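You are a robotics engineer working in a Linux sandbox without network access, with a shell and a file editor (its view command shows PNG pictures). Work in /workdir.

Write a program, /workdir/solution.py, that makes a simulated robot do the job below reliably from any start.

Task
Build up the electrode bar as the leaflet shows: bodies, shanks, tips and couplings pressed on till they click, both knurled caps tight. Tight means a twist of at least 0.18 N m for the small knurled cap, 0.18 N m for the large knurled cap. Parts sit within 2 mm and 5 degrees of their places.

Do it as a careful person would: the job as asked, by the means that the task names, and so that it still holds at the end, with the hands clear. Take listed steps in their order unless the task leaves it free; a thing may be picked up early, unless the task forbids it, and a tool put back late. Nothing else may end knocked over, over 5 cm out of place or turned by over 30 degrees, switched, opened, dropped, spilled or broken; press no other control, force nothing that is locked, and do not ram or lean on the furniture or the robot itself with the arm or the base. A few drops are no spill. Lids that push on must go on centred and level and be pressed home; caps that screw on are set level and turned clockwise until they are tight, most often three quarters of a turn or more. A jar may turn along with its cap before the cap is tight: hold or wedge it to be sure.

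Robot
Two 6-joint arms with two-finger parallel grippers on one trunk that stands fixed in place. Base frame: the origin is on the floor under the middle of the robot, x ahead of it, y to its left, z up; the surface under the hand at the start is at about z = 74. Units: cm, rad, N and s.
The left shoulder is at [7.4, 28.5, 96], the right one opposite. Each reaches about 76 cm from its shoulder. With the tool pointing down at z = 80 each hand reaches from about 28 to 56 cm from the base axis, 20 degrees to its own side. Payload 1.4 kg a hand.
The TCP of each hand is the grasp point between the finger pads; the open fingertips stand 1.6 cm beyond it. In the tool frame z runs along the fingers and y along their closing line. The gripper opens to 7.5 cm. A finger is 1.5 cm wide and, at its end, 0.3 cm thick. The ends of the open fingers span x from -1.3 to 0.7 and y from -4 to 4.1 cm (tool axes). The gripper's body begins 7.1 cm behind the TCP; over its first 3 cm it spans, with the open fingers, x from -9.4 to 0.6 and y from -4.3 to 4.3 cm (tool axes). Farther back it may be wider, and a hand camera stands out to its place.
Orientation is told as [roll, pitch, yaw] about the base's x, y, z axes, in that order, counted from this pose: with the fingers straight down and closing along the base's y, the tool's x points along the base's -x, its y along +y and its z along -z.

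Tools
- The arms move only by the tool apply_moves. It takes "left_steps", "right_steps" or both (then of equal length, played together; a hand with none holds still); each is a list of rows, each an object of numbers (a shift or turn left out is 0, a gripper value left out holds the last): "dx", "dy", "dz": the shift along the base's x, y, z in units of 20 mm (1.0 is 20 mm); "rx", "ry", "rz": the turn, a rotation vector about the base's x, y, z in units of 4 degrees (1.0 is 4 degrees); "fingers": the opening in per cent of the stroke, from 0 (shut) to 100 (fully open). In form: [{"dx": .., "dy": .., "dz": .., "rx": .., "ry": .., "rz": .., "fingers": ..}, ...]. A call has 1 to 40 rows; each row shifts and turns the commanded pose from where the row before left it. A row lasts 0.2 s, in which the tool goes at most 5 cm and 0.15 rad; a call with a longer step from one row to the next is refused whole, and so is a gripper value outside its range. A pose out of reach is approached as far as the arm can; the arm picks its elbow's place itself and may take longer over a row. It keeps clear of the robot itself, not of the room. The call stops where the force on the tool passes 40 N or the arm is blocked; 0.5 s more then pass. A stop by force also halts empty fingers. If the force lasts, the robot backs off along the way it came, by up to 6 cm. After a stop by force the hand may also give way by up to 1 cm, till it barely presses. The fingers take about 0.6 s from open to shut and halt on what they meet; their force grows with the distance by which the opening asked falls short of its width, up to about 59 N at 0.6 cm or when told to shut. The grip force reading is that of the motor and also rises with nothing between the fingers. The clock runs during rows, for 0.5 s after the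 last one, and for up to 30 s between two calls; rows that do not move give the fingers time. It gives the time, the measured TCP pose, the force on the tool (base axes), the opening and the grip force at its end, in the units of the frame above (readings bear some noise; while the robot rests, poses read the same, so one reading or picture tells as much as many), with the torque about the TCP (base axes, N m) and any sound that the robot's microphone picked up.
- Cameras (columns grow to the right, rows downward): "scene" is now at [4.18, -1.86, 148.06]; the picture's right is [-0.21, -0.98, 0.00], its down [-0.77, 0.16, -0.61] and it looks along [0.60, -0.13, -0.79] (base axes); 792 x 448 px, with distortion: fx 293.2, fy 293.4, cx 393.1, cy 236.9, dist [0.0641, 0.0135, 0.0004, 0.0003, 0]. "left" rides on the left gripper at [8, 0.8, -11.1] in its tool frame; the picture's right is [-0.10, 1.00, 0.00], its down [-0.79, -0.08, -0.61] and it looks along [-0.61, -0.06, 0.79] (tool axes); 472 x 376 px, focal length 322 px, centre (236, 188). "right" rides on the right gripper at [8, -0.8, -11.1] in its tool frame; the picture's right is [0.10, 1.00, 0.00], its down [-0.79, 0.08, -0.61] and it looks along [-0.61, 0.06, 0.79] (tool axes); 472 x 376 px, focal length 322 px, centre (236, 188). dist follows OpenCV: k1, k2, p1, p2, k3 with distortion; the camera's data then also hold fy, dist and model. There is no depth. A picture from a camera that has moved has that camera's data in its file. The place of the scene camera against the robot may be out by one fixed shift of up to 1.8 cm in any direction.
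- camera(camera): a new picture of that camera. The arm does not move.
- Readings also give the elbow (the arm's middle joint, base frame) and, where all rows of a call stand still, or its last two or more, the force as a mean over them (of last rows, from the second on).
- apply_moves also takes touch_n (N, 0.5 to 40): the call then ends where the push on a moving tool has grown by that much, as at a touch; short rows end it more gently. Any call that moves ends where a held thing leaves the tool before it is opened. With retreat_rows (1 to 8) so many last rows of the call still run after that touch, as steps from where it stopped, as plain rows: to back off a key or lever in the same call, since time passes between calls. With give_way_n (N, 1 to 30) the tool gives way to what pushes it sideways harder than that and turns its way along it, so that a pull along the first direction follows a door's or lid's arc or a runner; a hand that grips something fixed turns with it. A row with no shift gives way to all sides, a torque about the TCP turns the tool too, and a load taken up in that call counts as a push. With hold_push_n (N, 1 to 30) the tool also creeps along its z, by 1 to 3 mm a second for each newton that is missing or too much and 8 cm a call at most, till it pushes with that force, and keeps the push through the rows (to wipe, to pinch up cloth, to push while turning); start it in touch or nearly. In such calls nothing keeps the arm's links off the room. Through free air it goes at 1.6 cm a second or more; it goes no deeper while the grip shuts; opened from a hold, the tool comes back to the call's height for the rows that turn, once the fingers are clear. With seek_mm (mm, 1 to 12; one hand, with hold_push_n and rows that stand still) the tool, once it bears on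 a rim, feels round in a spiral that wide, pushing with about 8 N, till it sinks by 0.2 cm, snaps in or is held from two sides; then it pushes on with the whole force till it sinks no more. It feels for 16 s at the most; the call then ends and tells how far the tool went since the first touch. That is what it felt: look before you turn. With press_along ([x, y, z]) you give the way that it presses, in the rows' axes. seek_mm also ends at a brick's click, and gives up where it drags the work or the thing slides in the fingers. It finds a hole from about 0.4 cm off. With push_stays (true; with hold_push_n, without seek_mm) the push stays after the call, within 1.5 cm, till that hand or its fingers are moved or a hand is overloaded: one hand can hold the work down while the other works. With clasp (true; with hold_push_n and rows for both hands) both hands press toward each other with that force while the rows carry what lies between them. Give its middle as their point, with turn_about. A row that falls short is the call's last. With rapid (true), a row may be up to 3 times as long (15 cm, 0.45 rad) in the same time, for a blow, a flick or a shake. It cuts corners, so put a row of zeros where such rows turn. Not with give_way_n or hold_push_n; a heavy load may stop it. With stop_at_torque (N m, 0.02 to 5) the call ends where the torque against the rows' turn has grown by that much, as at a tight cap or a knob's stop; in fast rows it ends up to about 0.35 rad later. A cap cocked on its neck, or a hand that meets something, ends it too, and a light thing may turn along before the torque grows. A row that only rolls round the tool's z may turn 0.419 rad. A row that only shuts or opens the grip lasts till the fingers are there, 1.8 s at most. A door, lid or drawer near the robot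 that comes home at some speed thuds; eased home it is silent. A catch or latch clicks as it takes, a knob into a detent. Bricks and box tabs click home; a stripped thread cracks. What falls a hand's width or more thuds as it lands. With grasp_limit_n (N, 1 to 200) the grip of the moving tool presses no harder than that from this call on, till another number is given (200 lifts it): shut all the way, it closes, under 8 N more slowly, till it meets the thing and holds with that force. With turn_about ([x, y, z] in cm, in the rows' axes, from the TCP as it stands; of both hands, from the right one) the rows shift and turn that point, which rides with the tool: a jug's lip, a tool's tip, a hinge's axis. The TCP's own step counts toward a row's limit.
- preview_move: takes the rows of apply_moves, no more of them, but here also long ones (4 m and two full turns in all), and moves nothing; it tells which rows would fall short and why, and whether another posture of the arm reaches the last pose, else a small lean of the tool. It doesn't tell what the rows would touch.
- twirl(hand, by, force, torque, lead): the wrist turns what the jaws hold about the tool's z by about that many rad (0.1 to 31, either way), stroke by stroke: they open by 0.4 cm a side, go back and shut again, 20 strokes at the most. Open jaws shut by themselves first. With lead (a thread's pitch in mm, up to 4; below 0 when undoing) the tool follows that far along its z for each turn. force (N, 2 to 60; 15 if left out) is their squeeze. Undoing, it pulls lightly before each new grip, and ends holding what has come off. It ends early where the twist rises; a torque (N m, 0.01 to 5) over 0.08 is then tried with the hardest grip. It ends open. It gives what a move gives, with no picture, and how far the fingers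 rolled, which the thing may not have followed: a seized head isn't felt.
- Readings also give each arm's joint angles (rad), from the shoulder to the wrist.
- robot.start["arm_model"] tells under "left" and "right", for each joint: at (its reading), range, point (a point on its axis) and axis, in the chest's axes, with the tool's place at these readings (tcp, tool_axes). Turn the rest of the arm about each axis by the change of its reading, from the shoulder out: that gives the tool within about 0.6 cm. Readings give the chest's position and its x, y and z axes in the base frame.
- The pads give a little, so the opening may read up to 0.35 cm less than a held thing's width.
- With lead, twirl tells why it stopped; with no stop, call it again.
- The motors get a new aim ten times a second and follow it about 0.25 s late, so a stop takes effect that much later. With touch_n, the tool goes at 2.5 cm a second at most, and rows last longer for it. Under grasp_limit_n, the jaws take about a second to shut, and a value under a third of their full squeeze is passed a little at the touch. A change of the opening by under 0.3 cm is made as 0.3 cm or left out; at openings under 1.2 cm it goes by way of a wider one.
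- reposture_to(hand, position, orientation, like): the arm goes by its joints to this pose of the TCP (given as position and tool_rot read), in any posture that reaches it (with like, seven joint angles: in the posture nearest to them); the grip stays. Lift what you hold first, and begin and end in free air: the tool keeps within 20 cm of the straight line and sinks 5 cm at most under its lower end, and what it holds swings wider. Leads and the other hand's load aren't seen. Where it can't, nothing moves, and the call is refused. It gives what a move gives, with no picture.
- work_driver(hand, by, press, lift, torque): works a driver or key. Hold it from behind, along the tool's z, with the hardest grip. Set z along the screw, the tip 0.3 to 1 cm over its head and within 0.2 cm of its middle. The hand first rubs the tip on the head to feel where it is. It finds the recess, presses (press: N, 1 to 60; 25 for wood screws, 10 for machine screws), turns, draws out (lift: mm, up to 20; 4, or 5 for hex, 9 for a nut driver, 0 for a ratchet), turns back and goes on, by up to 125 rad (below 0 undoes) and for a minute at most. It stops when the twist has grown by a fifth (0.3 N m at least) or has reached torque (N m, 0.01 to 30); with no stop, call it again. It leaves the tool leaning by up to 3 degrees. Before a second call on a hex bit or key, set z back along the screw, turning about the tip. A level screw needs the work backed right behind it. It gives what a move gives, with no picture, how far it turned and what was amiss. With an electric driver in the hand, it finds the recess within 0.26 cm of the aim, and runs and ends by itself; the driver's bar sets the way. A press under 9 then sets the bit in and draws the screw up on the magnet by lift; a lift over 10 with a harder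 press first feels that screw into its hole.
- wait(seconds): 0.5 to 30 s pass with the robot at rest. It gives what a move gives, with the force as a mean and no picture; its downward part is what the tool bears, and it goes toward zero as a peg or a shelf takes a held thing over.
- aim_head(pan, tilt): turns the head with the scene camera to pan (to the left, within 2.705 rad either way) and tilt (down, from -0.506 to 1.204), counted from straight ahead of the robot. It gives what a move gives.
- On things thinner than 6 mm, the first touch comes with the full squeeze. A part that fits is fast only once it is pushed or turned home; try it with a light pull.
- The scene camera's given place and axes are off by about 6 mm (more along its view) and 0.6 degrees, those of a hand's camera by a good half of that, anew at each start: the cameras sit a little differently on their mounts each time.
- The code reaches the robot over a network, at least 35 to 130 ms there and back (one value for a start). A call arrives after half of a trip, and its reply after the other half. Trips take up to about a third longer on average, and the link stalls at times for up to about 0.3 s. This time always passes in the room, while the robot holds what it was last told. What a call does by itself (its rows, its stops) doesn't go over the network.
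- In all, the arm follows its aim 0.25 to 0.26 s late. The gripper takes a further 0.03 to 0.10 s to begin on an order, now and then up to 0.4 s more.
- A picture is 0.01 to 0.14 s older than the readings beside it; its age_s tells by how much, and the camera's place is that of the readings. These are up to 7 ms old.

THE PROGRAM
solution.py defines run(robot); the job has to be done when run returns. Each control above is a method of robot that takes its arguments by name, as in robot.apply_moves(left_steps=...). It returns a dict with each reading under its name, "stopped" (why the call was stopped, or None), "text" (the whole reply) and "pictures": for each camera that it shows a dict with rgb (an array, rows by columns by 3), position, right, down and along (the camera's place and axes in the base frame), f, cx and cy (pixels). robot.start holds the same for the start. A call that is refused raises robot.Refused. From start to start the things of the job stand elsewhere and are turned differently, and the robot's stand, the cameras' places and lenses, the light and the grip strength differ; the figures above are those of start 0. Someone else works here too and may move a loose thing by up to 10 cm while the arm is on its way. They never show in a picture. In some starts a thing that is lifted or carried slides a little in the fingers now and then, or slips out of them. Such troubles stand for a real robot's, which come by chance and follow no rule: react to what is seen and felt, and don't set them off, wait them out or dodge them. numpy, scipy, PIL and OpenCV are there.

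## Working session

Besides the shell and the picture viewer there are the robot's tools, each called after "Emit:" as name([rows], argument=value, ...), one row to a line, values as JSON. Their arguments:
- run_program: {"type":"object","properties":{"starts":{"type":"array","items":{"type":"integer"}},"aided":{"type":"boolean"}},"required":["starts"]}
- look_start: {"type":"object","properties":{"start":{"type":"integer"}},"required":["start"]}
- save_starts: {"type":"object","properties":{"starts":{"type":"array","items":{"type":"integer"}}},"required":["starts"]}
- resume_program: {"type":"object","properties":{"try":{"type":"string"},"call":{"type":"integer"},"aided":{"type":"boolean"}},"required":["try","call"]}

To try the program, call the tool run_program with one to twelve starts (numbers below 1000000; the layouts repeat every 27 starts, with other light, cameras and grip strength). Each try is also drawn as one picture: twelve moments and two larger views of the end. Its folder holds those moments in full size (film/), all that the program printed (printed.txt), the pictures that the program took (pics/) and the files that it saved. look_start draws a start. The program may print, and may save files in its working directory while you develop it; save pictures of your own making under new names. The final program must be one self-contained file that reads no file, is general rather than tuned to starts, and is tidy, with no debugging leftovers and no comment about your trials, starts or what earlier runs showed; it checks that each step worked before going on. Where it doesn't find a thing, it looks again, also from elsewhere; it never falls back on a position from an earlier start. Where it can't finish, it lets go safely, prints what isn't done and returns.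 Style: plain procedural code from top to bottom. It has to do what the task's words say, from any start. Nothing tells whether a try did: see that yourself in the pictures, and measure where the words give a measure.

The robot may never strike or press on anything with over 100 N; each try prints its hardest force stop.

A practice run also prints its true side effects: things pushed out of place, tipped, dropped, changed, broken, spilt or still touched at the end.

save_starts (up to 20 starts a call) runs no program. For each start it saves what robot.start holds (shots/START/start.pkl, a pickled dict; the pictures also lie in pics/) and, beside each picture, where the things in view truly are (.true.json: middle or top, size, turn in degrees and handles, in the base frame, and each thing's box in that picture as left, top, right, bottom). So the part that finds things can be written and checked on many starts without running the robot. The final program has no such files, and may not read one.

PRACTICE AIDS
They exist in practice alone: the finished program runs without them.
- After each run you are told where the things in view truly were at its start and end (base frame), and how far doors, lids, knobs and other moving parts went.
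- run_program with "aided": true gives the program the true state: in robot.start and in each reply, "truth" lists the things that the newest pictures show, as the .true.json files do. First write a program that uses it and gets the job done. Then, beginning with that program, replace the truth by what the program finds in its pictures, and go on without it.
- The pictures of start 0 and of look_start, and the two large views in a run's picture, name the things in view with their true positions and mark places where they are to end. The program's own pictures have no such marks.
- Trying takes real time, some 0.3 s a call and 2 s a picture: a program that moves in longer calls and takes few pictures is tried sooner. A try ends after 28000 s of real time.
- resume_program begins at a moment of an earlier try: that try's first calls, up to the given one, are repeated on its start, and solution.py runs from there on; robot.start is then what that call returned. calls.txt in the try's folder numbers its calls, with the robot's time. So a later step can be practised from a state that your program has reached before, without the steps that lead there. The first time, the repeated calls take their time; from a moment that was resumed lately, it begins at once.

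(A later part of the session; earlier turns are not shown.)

```bash
cd /workdir && cat src/p7_act.py
```

```text
# ---------------------------------------------------------------------------------------------- handling

def raised(station, height):
    return station[0] + height * UP, station[1]


def track(thing):
    """Sets a held part's pose from its hand's."""
    thing['pos'], thing['rot'] = compose(pose(holder_of(thing)), *thing['grasp'])
    return thing


def tool_for(thing, grasp, near):
    """The tool pose that holds the part by this grasp, turned round its axis as little as can be from a given one."""
    axis = (near[1] @ grasp[1])[:, 2]
    tilt = np.cross(axis, thing['rot'][:, 2])
    rot = turn(unit(tilt) * angle_between(axis, thing['rot'][:, 2])) @ near[1]
    return thing['pos'] - rot @ grasp[0], rot


def between_fingers(tool, thing):
    """The part's pose in the tool frame, once the fingers have centred it. Taken askew, it is likely to stay so."""
    pos, rot = relative(tool, thing['pos'], thing['rot'])
    if askew((pos, rot)):
        return pos, rot
    return pos * [1, 0, 1], about(1, np.arctan2(rot[0, 2], rot[2, 2]))


def slipped_out(thing):
    return ARM[holder_of(thing)]['gap'] < 2 * thing['drums'][:, 2].min() - 0.35


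def measure_held(thing, view, least=0.0):
    """Finds how a part sits in the fingers, from the picture of the hand that holds it. A change under the least is none."""
    if slipped_out(thing):
        raise Trouble(f"the {thing['name']} has slipped out")
    tool = view['tools'][view['name']]
    track(thing)
    mask = clutter(view, thing)[0]
    if thing['colour'] != 'ceramic':
        mask &= ~arm_mask(view, 4) | grown(mask & ~arm_mask(view, 4), 6)
    both = np.kron(np.eye(2), tool[1])
    prior = both @ spread(0.25, 0.08, 0.25, 0.01, 0.05, 0.01) @ both.T
    guesses = [thing, refine(thing, view, prior, (0.4, 0.25, 0.15), mask)]
    found = max((sharpen(guess, view, prior, thing, 0 * mask) for guess in guesses), key=lambda guess: guess['fit'])
    print('  held %.2f' % found['fit'], fmt(change_of(thing, found)[:3] @ tool[1]), '%.1fdeg' % np.degrees(change_of(thing, found)[3:] @ tool[1][:, 1]), off_truth(found), snap(view, found))  #D
    if found['fit'] > 0.5 and np.linalg.norm(found['pos'] - thing['pos']) >= least:
        thing['grasp'] = relative(tool, found['pos'], found['rot'])


def ahead_of_fingers(thing, view):
    """A loose part as the picture of a hand just over it shows it. The hand may be higher or lower than it is thought to be."""
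    prior, options = resting_prior(thing, 0.2, 0.3), []
    for lift in (0.0, -0.5, 0.5):
        guess = dict(thing, pos=thing['pos'] + lift * UP)
        rough = refine(guess, view, prior)
        found = dict(sharpen(rough, view, prior, guess, arm_mask(view)), rough=rough['fit'])
        options.append(dict(found, merit=found['rough'] + found['fit'] - 0.35 * np.sum(change_of(thing, found)[:3] ** 2 * [1, 1, 2])))
    return max(options, key=lambda option: option['merit'])


def over_seat(thing, view, bar):
    """The part as it best fits a picture at each height at which it may stand over its seat. Till it is pressed, it may lean."""
    seat, mask, prior = seat_of(thing['name'], bar), arm_mask(view), spread(0.08, 0.08, 0.08, 0.02, 0.02, 0.1)
    leans = [np.eye(3)] + [turn(0.085 * about(2, yaw)[0]) for yaw in ALL_ROUND[::4] if thing['name'].endswith(('body', 'shank'))]
    best = []
    for lift in np.arange(-0.3, seat['entries'][0] + 0.3, 0.3):
        sunk = max(seat['sunk'] - lift, 0.0) * (seat['sunk'] > 0)
        guesses = [dict(seat, pos=seat['pos'] + lift * UP, rot=lean @ seat['rot'], sunk=sunk, lift=lift) for lean in leans]
        found = [refine(guess, view, prior, (0.25, 0.15, 0.15), mask) if thing['colour'] == 'yellow'
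                 else sharpen(guess, view, prior, guess, mask) for guess in guesses]
        best.append(max(found, key=lambda guess: guess['fit'] - 40 * (1 - guess['rot'][2, 2])))
    print('  over', fmt([guess['fit'] for guess in best[:8]]), '%.2f' % best[1]['seen'], fmt(change_of(seat, best[1])[:3]), off_truth(thing), snap(view, best[1]))  #D
    return best, np.array([guess['fit'] * (guess['seen'] > 0.3) for guess in best])


def take(thing, hold):
    """Shuts a hand on a part, after a last look at it from between the fingers."""
    hand, arm = hold['hand'], ARM[hold['hand']]
    park(OTHER[hand])
    map_bench()
    travel(hand, *backed(*hold['tool'], BACK_OFF), hold['gap'])
    reach(hand, *backed(*hold['tool'], BACK_OFF), 0.3)
    view = photograph(hand)
    if thing['state'] == 'loose':
        found = ahead_of_fingers(thing, view)
        print('  take %.2f %.2f' % (found['rough'], found['fit']), fmt(change_of(thing, found)[:3]), off_truth(found), snap(view, found))  #D
        there = found['rough'] > 0.4 and found['merit'] > 1.0
    else:
        bar = local_bar(view)
        found = dict(thing)
        found['pos'], found['rot'] = compose(bar, *relative(WORLD['bar'], thing['pos'], thing['rot']))
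        there = thing['state'] != 'set' or over_seat(thing, view, bar)[1][:5].max() > 0.5
    if not there:
        thing['examined'] = False
        raise Trouble(f"the {thing['name']} isn't between the fingers")
    tool = tool_for(found, hold['grasp']['pose'], hold['tool'])
    reach(hand, *backed(*tool, 1.5), 0.2, step=1.0)
    reach(hand, *tool, 0.16, step=0.8, height=0.7)
    grasp = between_fingers(pose(hand), found)
    rough, width = np.isnan(hold['grasp']['slant']), hold['grasp']['width']
    must(stay(hand, 1, 0.0, grasp_limit_n=20 if askew(grasp) else 200))
    show(hand, 'shut %.2f' % width, tool)  #D
    if not (2 * thing['drums'][:, 2].min() if rough else width) - 0.3 < arm['gap'] < width + 0.3 + rough:
        thing.update(examined=False, upset=True, state='lost' if arm['gap'] < 0.3 else thing['state'])
        back_away(hand, max(hold['gap'], arm['gap'] + 0.9))
        raise Trouble(f"the fingers didn't close on the {thing['name']}")
    thing['grasp'] = grasp
    arm.update(held=thing['name'], bearing=grasp[0] + grasp[1] @ thing['middle'])


def loosen(hand, gap, push=0.0):
    """Eases off to a light push and opens the fingers."""
    arm = ARM[hand]
    arm.update(weight=-push, trim=np.zeros(6))
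    eased = command_for(hand, arm['q'])
    play(hand, straight(arm['command'], eased, 1.0) + [eased])
    stay(hand, 1, gap)
    arm['weight'] = 0.0


def back_away(hand, gap, push=0.0):
    """Lets go and draws the fingers back."""
    ARM[hand]['held'] = None
    loosen(hand, gap, push)
    move(hand, *backed(*pose(hand), BACK_OFF), step=1.0)


def pick(thing, hold):
    hand = hold['hand']
    take(thing, hold)
    height = lift_of(thing)
    thing.update(state='held', sunk=0.0)
    ARM[hand]['weight'] = weight_of(thing)
    must(move(hand, *raised(pose(hand), height), step=0.8, pause=2))
    measure_held(thing, photograph(hand))


def set_down(thing, hold, place):
    """Puts a held part on the bench, to be taken anew."""
    hand = hold['hand']
    travel(hand, *raised(hold['tool'], 2))
    reach(hand, *raised(hold['tool'], 2), 0.3)
    measure_held(thing, photograph(hand))
    tool = tool_for(place, thing['grasp'], hold['tool'])
    reach(hand, *raised(tool, 0.7), 0.2, step=0.8)
    must(move(hand, *raised(tool, -0.5), step=0.3, pause=1))
    show(hand, 'down', tool)  #D
    middle = middle_of(track(thing))
    thing.update(placed(thing, np.r_[middle[:2], middle_of(place)[2]], place['rot']), state='loose', examined=False)
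    thing['upset'] |= askew(thing['grasp']) or stands(thing)
    back_away(hand, hold['gap'])


def local_bar(view):
    """The bar's pose as a hand's picture shows it. Near this posture it cancels what the arm's model misses."""
    mask = arm_mask(view, 4)
    for thing in THINGS.values():
        if thing['state'] != 'lost' and thing['name'] != 'leaflet':
            mask |= grown(paint(np.zeros_like(mask), view, pieces_of(track(thing) if holder_of(thing) else thing)), 4)
    camera = sight_bar(view, mask)
    if camera is None:
        print('  no sighting')  #D
        return WORLD['bar']
    calibrate()
    place_view(view)
    return compose((view['pos'], view['rot']), *inverted(camera['pos'], camera['rot']))


CAP_PITCH, TIGHT = 0.15, 0.3
OFFSETS = np.stack(np.meshgrid(*[np.linspace(-0.8, 0.8, 41)] * 2, [0.0]), -1)[:, :, 0]


def bear_down(hand, station, force):
    """Pushes straight down with about this force, at a pose in which the held part is stopped."""
    arm = ARM[hand]
    weight, arm['weight'] = arm['weight'], -force
    command = command_for(hand, readings_for(hand, *station))
    arm['weight'] = weight
    return play(hand, straight(arm['command'], command, 0.7) + [command] * 4)


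def snug(thing):
    return thing['name'].endswith(('tip', 'coupling'))


def peck(thing, hold, seat, entry):
    """Lowers a held part from just over a rim. Gives where it lands and how high over its seat. A snug one needs a push to start."""
    hand = hold['hand']
    tool = tool_for(seat, thing['grasp'], hold['tool'])
    reach(hand, *raised(tool, entry + 0.55), 0.09, thing['grasp'][0], 0.3)
    before = track(thing)['pos'] - seat['pos']  #D
    must(move(hand, *raised(tool, max(entry - 1.0, -0.3)), step=0.2, pause=1))
    landing = track(thing)['pos']
    for force in (6, 11) if snug(thing) else ():
        must(bear_down(hand, pose(hand), force))
    print('  peck', entry, fmt((seat['pos'] - seat_of(thing['name'])['pos'])[:2]), 'from', fmt(before), 'to', fmt(track(thing)['pos'] - seat['pos']), 'F', fmt(ARM[hand]['force']))  #D
    return landing, track(thing)['pos'][2] - seat['pos'][2]


def draw_up(thing, seat, entry):
    """Lifts a held part straight off a rim, and looks whether it has shifted in the fingers."""
    hand = holder_of(thing)
    ARM[hand]['trim'] = np.zeros(6)
    must(move(hand, *raised(pose(hand), max(entry + 0.6 - (track(thing)['pos'] - seat['pos'])[2], 0.4)), step=0.4, pause=1))
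    measure_held(thing, photograph(hand), 0.13)


def feel_for(thing, hold, seat, entry):
    """Tries a held part on a rim till it goes in, each time where the opening is now most likely. Gives the seat as found."""
    ahead = unit(np.cross(hold['tool'][1][:, 1], UP))
    limit = entry - 0.45
    if snug(thing):
        limit = peck(thing, hold, dict(seat, pos=seat['pos'] + 0.6 * np.cross(UP, ahead)), entry)[1] - 0.28
        draw_up(thing, seat, entry)
    belief = (1 + ((OFFSETS ** 2).sum(-1) - 0.4 * (OFFSETS @ ahead) ** 2) / 0.25 ** 2) ** -2.5
    for _ in range(30):
        likely = np.unravel_index(cv2.GaussianBlur(belief, (0, 0), 2.5).argmax(), belief.shape)
        aim = dict(seat, pos=seat['pos'] + OFFSETS[likely])
        landing, height = peck(thing, hold, aim, entry)
        if height < limit or clicks_owed() < 0:
            return aim
        for miss, share in ((landing, 0.8), (aim['pos'], 0.4)):
            belief *= 1 - share * np.exp(-((seat['pos'] + OFFSETS - miss)[..., :2] ** 2).sum(-1) / 0.16 ** 2)
        draw_up(thing, seat, entry)
    draw_up(thing, seat, seat['entries'][0] + 0.7)
    raise Trouble(f"the {thing['name']} doesn't go in")


def insert(thing, hold):
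    """Lowers a held part into or onto its place. It is let go there unless it can be pressed home in this hold."""
    hand = hold['hand']
    _, _, entries, fastening = STEPS[thing['name']]
    travel(hand, *raised(hold['tool'], entries[0] + 1.3))
    reach(hand, *raised(hold['tool'], entries[0] + 1.3), 0.3)
    view = photograph(hand)
    seat = seat_of(thing['name'], local_bar(view))
    print('  seat', fmt(seat['pos'] - seat_of(thing['name'])['pos']), fmt(np.degrees(seat['rot'][:2, 2])))  #D
    measure_held(thing, view)
    for entry in entries:
        seat = feel_for(thing, hold, seat, entry)
    if not snug(thing):
        must(move(hand, *raised(tool_for(seat, thing['grasp'], hold['tool']), -0.5), step=0.4, pause=1))
    print('  in', fmt(track(thing)['pos'] - seat['pos']), 'F', fmt(ARM[hand]['force']))  #D
    thing.update(seat_of(thing['name']), state='set')
    if fastening != 'press' or lever(*pose(hand)) > 8:
        back_away(hand, hold['gap'])
        photograph(hand)  #D
        print('  left', off_truth(thing))  #D


def check(thing):
    """Looks whether a part that was let go is right down in its place. If it stands higher, it is to be taken again."""
    hand, views, fits = WORLD['aim'][0], [], []
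    map_bench()
    for _ in range(4):
        views.append(look(hand, np.vstack(pieces_of(thing))[::7] + 0.5 * UP, 17, views) if views else photograph(hand))
        found, fit = over_seat(thing, views[-1], local_bar(views[-1]))
        fits.append(fit)
        lifts = np.array([guess['lift'] for guess in found]) - 0.3 * snug(thing)
        lead = np.sum(fits, 0)[lifts < 0.4].max() - np.sum(fits, 0)[lifts > 0.8].max()
        if np.max(fits, 0)[lifts < 0.4].max() > 0.72 and lead > 0.08:
            return
    if np.max(fits) < 0.68:
        thing.update(state='lost', upset=True)
    elif lead < -0.3:
        thing.update(found[np.sum(fits, 0).argmax()], state='stuck')
    if thing['state'] != 'set':
        raise Trouble(f"the {thing['name']} isn't down in its place")


def clicks_owed():
    return sum(THINGS[name]['state'] == 'mounted' and step[3] == 'press' for name, step in STEPS.items()) - WORLD['clicks']


def push_home(thing):
    """Pushes a part straight down, harder and harder, till no click is missing."""
    if not holder_of(thing):
        take(thing, pressing_hold(thing))
    hand = holder_of(thing)
    station = pose(hand)
    r0 = ARM[hand]['read'][0]; print('  lever %.1f reach %.1f' % (lever(*station), np.linalg.norm(station[0][:2] - [6, 30 * SIDE[hand]])))  #D
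    for force in (10, 15, 19, 23, 27, 30, 33, 36):
        if clicks_owed() < 0:
            break
        reply = bear_down(hand, station, force)
        print('  press', force, fmt(ARM[hand]['force']), fmt(reply[hand + '_moment']), 'moved', fmt(ARM[hand]['read'][0] - r0))  #D
        if reply['stopped'] or np.linalg.norm(ARM[hand]['force']) > 35:
            break
    ARM[hand]['q'] = readings_for(hand, *station)
    back_away(hand, 2 * grip_drum(thing)[2] + 1.2, 2.0)
    photograph(hand)  #D
    print('  left', off_truth(thing))  #D


def press(thing):
    """Presses a part on till it clicks, and others again if one has popped loose. At a second failure it is taken off."""
    if holder_of(thing) or clicks_owed() >= 0:
        push_home(thing)
    tops = {step[0]: THINGS[name] for name, step in STEPS.items() if THINGS[name]['state'] == 'mounted' and step[3]}
    tops.pop(STEPS[thing['name']][0], None)
    for top in sorted(tops.values(), key=lambda top: np.linalg.norm(top['pos'] - thing['pos'])):
        if WORLD['popped'] and clicks_owed() >= 0 and thing.get('pressed'):
            push_home(top)
    if clicks_owed() >= 0:
        thing['pressed'] = thing.get('pressed', 0) + 1
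        if thing['pressed'] % 2 == 0:
            thing['state'] = 'stuck'
        raise Trouble(f"the {thing['name']} didn't click")
    WORLD['popped'] = False


def advance(thing):
    """Does the next thing that a part needs."""
    if thing['state'] == 'lost':
        find_again(thing)
    elif thing['state'] == 'set':
        for step in {'press': [press], 'screw': [check, screw], None: [check]}[STEPS[thing['name']][3]]:
            step(thing)
        thing['state'] = 'mounted'
    elif thing['state'] == 'loose' and not thing.get('examined'):
        examine(thing)
    else:
        leg = plan(thing, seat_of(thing['name']), holder_of(thing))
        print('  plan', described(leg))  #D
        if np.isinf(leg['cost']):
            raise Trouble(f"there is no way to bring the {thing['name']} to its place")
        if thing['state'] != 'held':
            pick(thing, leg['pick'])
        elif leg['place'] is None:
            insert(thing, leg['drop'])
        else:
            set_down(thing, leg['drop'], leg['place'])


def recover(thing):
    """After a step that failed: finds out whether a held part is still there, and gets the hand clear."""
    hand = holder_of(thing)
    if hand and slipped_out(thing):
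        track(thing).update(state='lost', upset=True)
        ARM[hand].update(held=None, weight=0.0)
    elif hand and thing['state'] == 'held':
        move(hand, *raised(pose(hand), 1.5), step=0.8, pause=2)
        measure_held(thing, photograph(hand))
    for hand, arm in ARM.items():
        if arm['held'] and THINGS[arm['held']]['state'] != 'held':
            back_away(hand, arm['gap'] + 1.2)
    if thing['state'] == 'set' and STEPS[thing['name']][3] == 'press':
        check(thing)


def mount(thing):
    """Sees a part through to its place. What goes wrong is tried again in another way, but not for ever."""
    step, troubles = advance, []
    for _ in range(70):
        try:
            if thing['state'] == 'set': save(thing['name'] + ' set')  #D
            step(thing)
            step = advance
        except Trouble as trouble:
            print('  TROUBLE', trouble, WORLD['robot'].n)  #D
            WORLD['failed'].append(WORLD['aim'])
            step, troubles = recover, troubles + [trouble]
        if thing['state'] == 'mounted':
            return
        if len(troubles) > 8:
            raise troubles[-1]
    raise Trouble(f"the {thing['name']} doesn't get to its place")


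def screw(thing):
    """Turns a cap clockwise, stroke by stroke. Where the twist rises, it goes on by small steps till the cap is tight."""
    hold, stroke = turning_hold(thing)
    print('  turning', hold['hand'], np.degrees(hold['grasp']['slant']), hold['grasp']['level'], hold['cost'], np.degrees(stroke))  #D
    take(thing, hold)
    hand, arm = hold['hand'], ARM[hold['hand']]
    pos, rot = pose(hand)
    axis = pos + rot @ arm['bearing']
    angles = np.arange(0, stroke, 0.05)
    twist = 0.0
    for _ in range(int(5 * 2 * np.pi / stroke)):
        arc = [(axis + spin @ (pos - axis), spin @ rot) for spin in about(2, -angles)]
        arm['weight'] = -4.0
        commands = [command_for(hand, readings_for(hand, *station)) for station in arc]
        play(hand, commands[:1])
        if play(hand, commands[::2] + commands[-1:], stop_at_torque=TIGHT)['stopped']:
            done = int(-turn_vector(pose(hand)[1] @ rot.T)[2] / 0.05)
            for command in commands[done + 1:done + 11]:
                twist = max(twist, play(hand, [command] * 3)[hand + '_moment'][2])
                print('    twist', twist, fmt(arm['force']))  #D
                if twist > 1.4 * TIGHT:
                    break
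        turned = -turn_vector(pose(hand)[1] @ rot.T)[2]
        thing['turned'] = thing.get('turned', 0.0) + turned
        print('  stroke %.0f %.0f' % (np.degrees(turned), np.degrees(thing['turned'])), fmt(arm['force']), '%.2f' % (pose(hand)[0] - pos)[2])  #D
        if twist > 1.15 * TIGHT:
            break
        loosen(hand, hold['gap'])
        follow(hand, arc[int(turned / 0.05)::-3])
        pos = pos - CAP_PITCH * turned / (2 * np.pi) * UP
        reach(hand, pos, rot, 0.15)
        must(stay(hand, 1, 0.0))
    back_away(hand, hold['gap'])
    photograph(hand)  #D
    print('  left', off_truth(thing), true_of(thing['name']))  #D
    if twist < TIGHT:
        raise Trouble(f"the {thing['name']} doesn't get tight")


# ---------------------------------------------------------------------------------------------- the job

def clear_away(hand):
    """Puts what a hand still holds on the bench, and takes the hand out of the way."""
    thing = THINGS.get(ARM[hand]['held'])
    map_bench()
    if thing and thing['state'] == 'held' and not slipped_out(thing):
        places, costs = free_places(thing)
        table = holds(hand, places, [present_grasp(thing)], 2, LEVEL)
        costs = costs + table['cost'][:, 0].min(1)
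        if np.isfinite(costs.min()):
            set_down(thing, hold_in(table, costs.argmin(), 0), places[costs.argmin()])
    if ARM[hand]['held']:
        back_away(hand, ARM[hand]['gap'] + 1.2)
    park(hand)


def run(robot):
    wake(robot)
    try:
        survey()
        report(); save('survey')  #D
        for name in STEPS:
            print('==', name, 't', robot.t)  #D
            mount(THINGS[name])
            save(name)  #D
    except (Trouble, robot.Refused) as trouble:
        print('Stopped:', trouble)
    for hand in ARM if 'heights' in WORLD else ():
        try:
            clear_away(hand)
        except (Trouble, robot.Refused) as trouble:
            print(f"The {hand} hand isn't parked:", trouble)
    undone = [name for name in STEPS if THINGS[name]['state'] != 'mounted']
    print('Not done: ' + ', '.join(undone) if undone else 'The electrode bar is built.')
    final()  #D
```

```bash
cd /workdir && cat src/p6_look.py && sed -n 1,135p src/p3_things.py
```

```text
# ---------------------------------------------------------------------------------------------- looking round

def wake(robot):
    WORLD.update(robot=robot, lens={}, clicks=0, popped=False, failed=[], sweeps=0)
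    for name, shape in SHAPES.items():
        THINGS[name] = dict(shape, name=name, state='lost', pos=np.zeros(3), rot=np.eye(3), sunk=0.0, upset=False)
    for hand in SIDE:
        ARM[hand] = dict(offset=np.zeros(6), base=(np.zeros(3), np.eye(3)), mount=nominal_mount(hand), sightings=[], calibrated=False,
                         slack=np.zeros(6), trim=np.zeros(6), held=None, weight=0.0, bearing=np.zeros(3))
    note(robot.start)
    for hand, arm in ARM.items():
        arm['command'] = arm['read']
        view = make_view(hand, robot.start['pictures'][hand])
        WORLD['lens'][hand] = dict(f=view['f'], centre=view['centre'], dist=None, size=view['image'].shape[:2])
        fit_mount(hand, [view])


def look(hand, points, distance, earlier=(), gap=0.0):
    """Takes a picture of these points with an empty hand."""
    park(OTHER[hand])
    for _ in range(4):
        station = viewpoint(hand, points, distance, earlier, gap)
        try:
            travel(hand, *station, gap)
        except Trouble:
            WORLD['failed'].append(WORLD['aim'])
            continue
        stay(hand, 1)
        return photograph(hand)
    raise Trouble(f"the {hand} hand can't get to a place to look from")


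def patch(middle, half):
    """Points on the bench round a place."""
    steps = np.linspace(-half, half, 5)
    return np.array([(middle[0] + x, middle[1] + y, TABLE + 1.5) for x in steps for y in steps])


def nearer_hand(point):
    return 'left' if point[1] > 0 else 'right'


def find_furniture(scene):
    """Finds the leaflet and the holders in a picture from the head."""
    place_view(scene)
    for name in FURNITURE:
        THINGS[name]['state'] = 'lost'
    for name in FURNITURE:
        search([name], [scene])
    map_bench()


def calibrate_hand(hand):
    """Looks at the bar from several sides to learn where the hand truly is. Gives the pictures."""
    arm, views = ARM[hand], []
    line = np.stack(np.meshgrid((-3, 3), np.linspace(-16, 16, 9), [BAR_TOP]), -1).reshape(-1, 3)
    for distance, gap in ((33, 7.5), (28, 1.4), (26, 3.5), (26, 1.4), (30, 1.4), (34, 1.4), (24, 2.5), (32, 2.5), (28, 2.5)):
        near = line[line[:, 1] * SIDE[hand] > (-20 if distance > 29 else -5)]
        views.append(look(hand, carried(*WORLD['bar'], near), distance, views, gap))
        fit_mount(hand, views)
        place_view(views[-1])
        sight_bar(views[-1], arm_mask(views[-1], 6))
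        calibrate()
        arm['calibrated'] = len(arm['sightings']) > 3
        if arm['calibrated']:
            return views
    raise Trouble(f"the {hand} hand can't be calibrated")


def shows(view, points):
    """Which of these points a picture shows well."""
    near = np.linalg.norm(points - view['pos'], axis=1) < 48
    return near & unmasked(framed(arm_mask(view, 10)), project(view, points)) & in_sight(points, view['pos'])


def sweep(hand, views):
    """Adds pictures till each free spot of the bench on this hand's side is in two of them."""
    x, y = np.meshgrid(np.arange(29, 77, 2.5), WORLD['bar'][0][1] + np.arange(-47.5, 46, 2.5))
    spots = np.stack([x, y, np.full(x.shape, TABLE + 1.2)], -1).reshape(-1, 3)
    spots = spots[(spots[:, 1] * SIDE[hand] > 0) & in_reach(spots, 72)]
    spots = spots[WORLD['heights'][(*heights_at(spots), 2)] < TABLE + 1]
    near = np.linalg.norm(spots[:, None] - spots, axis=2) < 13
    shown = [shows(view, spots) for view in views]
    need = 2.0 - sum(shown, np.zeros(len(spots)))
    for _ in range(12):
        wanted = near @ np.maximum(need, 0) ** 2
        if wanted.max() < 7:
            return
        chosen = near[wanted.argmax()] & (need > 0)
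        earlier = [view for view, seen in zip(views, shown) if seen[chosen].mean() > 0.5]
        views.append(look(hand, spots[chosen], (30, 25, 35)[WORLD['sweeps'] % 3], earlier))
        shown.append(shows(views[-1], spots))
        need -= np.maximum(shown[-1], 0.4 * chosen)


def review(view):
    """Loose things are lost where a picture shows the bare bench in their place, and nothing of their colour near it."""
    bare = evidence(view, 'bench') > 0
    for thing in THINGS.values():
        distance = np.linalg.norm(middle_of(thing) - view['pos'])
        if thing['state'] == 'loose' and thing['name'] != 'leaflet' and distance < 36 and in_picture(view, middle_of(thing), -2):
            area = paint(np.zeros(bare.shape, np.uint8), view, pieces_of(thing))
            left = (evidence(view, thing['colour']) > 0)[grown(area, int(view['f'] / distance)) > 0].sum()
            if bare[area > 0].mean() > 0.6 and left < 0.25 * area.sum():
                print('  review lost', thing['name'], off_truth(thing), snap(view, thing))  #D
                thing['state'] = 'lost'


def look_round():
    """Turns the head till it sees the bar. Gives that picture."""
    for pan in (-0.1, -0.5, 0.3):
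        note(WORLD['robot'].aim_head(pan=pan, tilt=0.98))
        scene = photograph('scene')
        if find_bar(scene):
            return scene
    raise Trouble('the bar is nowhere to be seen')


def survey():
    """Calibrates both hands and finds everything on the bench."""
    for hand in ('right', 'left'):
        must(play(hand, jointwise(hand, ARM[hand]['q'], readings_for(hand, *parking(hand)))))
    scene, views = look_round(), []
    find_furniture(scene)
    for hand in ARM:
        views += calibrate_hand(hand)
        for view in views:
            place_view(view)
        find_furniture(scene)
        sweep(hand, views)
    for name in FURNITURE:
        THINGS[name].update(settle(THINGS[name], views + [scene]))
    search(list(STEPS), views)
    found = [middle_of(thing)[:2] for thing in THINGS.values() if thing['state'] == 'loose' and thing['name'] != 'leaflet']
    WORLD['floor'] = ConvexHull(np.vstack(found + [bar_pieces()[1][:, :2]])).equations
    map_bench()


def lost_things():
    return [name for name, thing in THINGS.items() if thing['state'] == 'lost' and name != 'leaflet']


def find_again(thing):
    """Looks for a lost thing where it was last, then round that place, then all over the bench."""
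    last = middle_of(THINGS['black holder'] if 'tube' in thing['name'] and not thing['pos'].any() else thing)
    views = []
    map_bench()
    for half, distance in ((6, 22), (12, 32), (12, 28)) if last[0] > 20 else ():
        views.append(look(nearer_hand(last), patch(last, half), distance, views))
        review(views[-1])
        thing['upset'] |= len(views) == 3
        search(lost_things(), views)
        if thing['state'] != 'lost':
            return
    for hand in ARM:
        park(hand)
    find_furniture(photograph('scene'))
    WORLD['sweeps'] += 1
    for hand in (nearer_hand(last), OTHER[nearer_hand(last)]):
        sweep(hand, views)
        thing['upset'] |= WORLD['sweeps'] > 1
        search(lost_things(), views)
        if thing['state'] != 'lost':
            return
    raise Trouble(f"the {thing['name']} is nowhere to be seen")


def examine(thing):
    """Takes close looks at a loose part, till it is plain how it lies. If it isn't there, it is lost."""
    views = []
    for _ in range(3):
        map_bench()
        points = np.vstack(pieces_of(thing))[::7]
        views.append(look(nearer_hand(points[0]), points + 0.3 * UP, 19, views))
        review(views[-1])
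        found = settle(thing, views)
        print('  examine', fmt(middle_of(found)), 'fit %.2f seen %.2f lead %.2f' % (found['fit'], found['seen'], found['lead']), off_truth(found), snap(views[-1], found))  #D
        plain = found['fit'] > 0.5 and found['seen'] > 0.4
        if plain:
            thing.update(found, state='loose', examined=True)
        sure = found['lead'] > 0.1 and (len(views) > 1 or thing['sunk'] or not near_blocks(points))
        if sure if plain else found['seen'] > 0.4:
            break
    if not plain:
        thing['state'] = 'lost'
    search(lost_things(), views)


# ---------------------------------------------------------------------------------------------- things

def turned_shape(colour, *pieces, dip=0.0):
    """A turned part. Each piece is a convex run of (height, radius) from the end that goes in first. Lying, its top may dip."""
    angles = np.arange(20) * np.pi / 10
    ring = np.stack([np.cos(angles), np.sin(angles), 0 * angles], -1) * 1.008
    radius = max(r for piece in pieces for _, r in piece)
    length = max(z for piece in pieces for z, _ in piece)
    lying = [(about(2, yaw) @ about(1, np.pi / 2 + dip), radius - dip / 3) for yaw in np.radians(np.arange(0, 360, 15))]
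    return dict(colour=colour, radius=radius, length=length, middle=np.array([0, 0, length / 2]), extent=length,
                pieces=[np.vstack([ring * r + z * UP for z, r in piece]) for piece in pieces],
                drums=np.array([(piece[0][0], piece[-1][0], max(r for _, r in piece)) for piece in pieces]),
                rests=[(np.eye(3), length / 2)] + lying)


def block_shape(colour, size, tilt, yaws):
    half = np.array(size) / 2
    corners = box_corners(-half, half)
    height = -(corners @ about(1, tilt).T)[:, 2].min()
    return dict(colour=colour, half=half, middle=np.zeros(3), extent=max(size), pieces=[corners],
                rests=[(about(2, yaw) @ about(1, tilt), height) for yaw in np.radians(yaws)])


def drum(low, high, radius):
    return [(low, radius - 0.05), (low + 0.05, radius), (high - 0.05, radius), (high, radius - 0.05)]


def body(r):
    return turned_shape('copper', drum(0, 1.6, 0.78), drum(1.6, 3.58, r), drum(3.58, 4.36, r - 0.35))


def pin(r):
    collar, point = [(1.6, r + 0.35), (1.84, r + 0.35)], [(1.84, r), (3.5, r), (4.17, 0.35 * r)]
    return turned_shape('ceramic', drum(0, 1.6, r), collar, point, dip=0.2)


def cap(r):
    return turned_shape('copper', [(0, r), (2.55, r), (2.8, r - 0.2)])


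def shank(length):
    return turned_shape('copper', drum(0, 1.6, 0.78), drum(1.6, length - 1.05, 1.07), drum(length - 1.05, length, 0.7))


def coupling(colour):
    sleeve = [(1.35, 0.9), (1.43, 0.98), (3.4, 0.98), (3.55, 0.83)]
    return turned_shape(colour, drum(0, 1.35, 0.5), sleeve, drum(3.55, 3.98, 0.51), [(3.98, 0.5), (4.03, 0.55), (4.64, 0.55), (4.74, 0.45)])


TIP = turned_shape('copper', [(0, 0.97), (1.6, 0.97), (1.85, 0.9), (2.14, 0.57), (2.28, 0.2)])
SHAPES = {'leaflet': block_shape('white', (0.3, 42.4, 30), 0.52, np.arange(-30, 31, 3)),
          'white holder': block_shape('white', (11.2, 12, 2.6), 0, np.arange(0, 180, 6)),
          'black holder': block_shape('dark', (10.4, 17, 2.8), 0, np.arange(0, 180, 6)),
          'small body': body(1.28), 'large body': body(1.67),
          'small bush': turned_shape('yellow', drum(0, 2.8, 0.68)), 'large bush': turned_shape('yellow', drum(0, 2.8, 0.88)),
          'small pin': pin(0.295), 'large pin': pin(0.49), 'small cap': cap(1.27), 'large cap': cap(1.67),
          'long tube': turned_shape('beige', drum(0, 7.8, 0.35)), 'short tube': turned_shape('beige', drum(0, 5.8, 0.35)),
          'long shank': shank(7.56), 'short shank': shank(5.56), 'first tip': TIP, 'second tip': TIP,
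          'blue coupling': coupling('blue'), 'red coupling': coupling('red')}
HOLDERS = ('white holder', 'black holder')
FURNITURE = ('leaflet', *HOLDERS)
TUBE_HOLES = {'long tube': (-2.8, -6.0), 'short tube': (-2.8, 0.0)}
TUBE_FOOT, HOLDER_TOP = 0.6, 2.8

# The leaflet's order. For each part: its hole, the height of its foot on the bar, how far above
# that it meets what it goes into or over, and how it is fastened.
STEPS = {'small body': ('SMALL', 2.6, (1.6,), 'press'), 'large body': ('LARGE', 2.6, (1.6,), 'press'),
         'small bush': ('SMALL', 5.2, (1.8,), None), 'large bush': ('LARGE', 5.2, (1.8,), None),
         'small pin': ('SMALL', 6.4, (1.6,), None), 'large pin': ('LARGE', 6.4, (1.6,), None),
         'small cap': ('SMALL', 6.7, (3.9, 1.6), 'screw'), 'large cap': ('LARGE', 6.7, (3.9, 1.6), 'screw'),
         'long tube': ('LONG', 1.3, (2.9, 1.3), None), 'short tube': ('SHORT', 1.3, (2.9, 1.3), None),
         'long shank': ('LONG', 2.6, (6.5, 1.6), 'press'), 'short shank': ('SHORT', 2.6, (4.5, 1.6), 'press'),
         'first tip': ('LONG', 9.2, (0.98,), 'press'), 'second tip': ('SHORT', 7.2, (0.98,), 'press'),
         'blue coupling': ('IN', 2.85, (1.35,), 'press'), 'red coupling': ('OUT', 2.85, (1.35,), 'press')}

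THINGS = {}     # for each thing: its shape, its pose and its state (lost, loose, held, set, stuck or mounted)


def holder_of(thing):
    return next((hand for hand, arm in ARM.items() if arm['held'] == thing['name']), None)


def middle_of(thing):
    return thing['pos'] + thing['rot'] @ thing['middle']


def placed(thing, middle, rot, sunk=0.0):
    """A copy of the thing at another pose. So much of its lower end is sunk out of sight."""
    return dict(thing, pos=middle - rot @ thing['middle'], rot=rot, sunk=sunk)


def pieces_of(thing):
    floor = [-np.inf, -np.inf, thing['sunk'] or -np.inf]
    return [thing['pos'] + np.maximum(piece, floor) @ thing['rot'].T for piece in thing['pieces']]


def stands(thing):
    """Whether the thing is one that stands on the bench rather than lies."""
    return not thing['name'].endswith(('body', 'tube', 'shank', 'coupling'))


def weight_of(thing):
    low, high, radius = thing['drums'].T
    return np.pi * radius ** 2 @ (high - low) * (0.065 if thing['colour'] == 'copper' else 0.02)


def seat_of(name, bar=None):
    """A copy of the part at its place on the bar."""
    hole, height, entries, _ = STEPS[name]
    pos, rot = compose(bar or WORLD['bar'], np.array([0, HOLES[hole][0], height]), np.eye(3))
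    sunk = entries[0] if name.endswith(('bush', 'pin')) else max(BAR_TOP - height, 0.0)
    return dict(THINGS[name], pos=pos, rot=rot, sunk=sunk, entries=entries)


def bar_pieces():
    pos, rot = WORLD['bar']
    return [pos + box_corners((*-half, 0), (*half, top)) @ rot.T for half, top in ((BAR_HALF, BAR_TOP), (PLATE_HALF, PLATE_TOP))]


def evidence(view, colour):
    """For each pixel, from -1 to 1: has it this colour? Colours are judged against the bench's."""
    if 'colours' not in view:
        log = np.log(view['image'] + 10)
        tones = np.stack([log[..., 0] - log[..., 1], log[..., 2] - log[..., 1], log[..., 1]], -1)
        grey = np.median(tones[arm_mask(view) > 0], axis=0)
        bench = (tones[..., 0] < grey[0] - 0.14) & (np.abs(tones[..., 1] - grey[1]) < 0.16) & (tones[..., 2] > 4.1)
        u, v, light = np.moveaxis(tones - (np.median(tones[bench], axis=0) if bench.sum() > 2000 else [-0.24, 0, 4.85]), -1, 0)
        size, hue = np.hypot(u, v), np.degrees(np.arctan2(v, u))

        def tint(low, high, least):
            return np.minimum(np.minimum(hue - low, high - hue) / 5, (size - least) / 0.12)

        neutral = (0.2 - np.hypot(np.maximum(u - 0.25, 0), v)) / 0.08
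```

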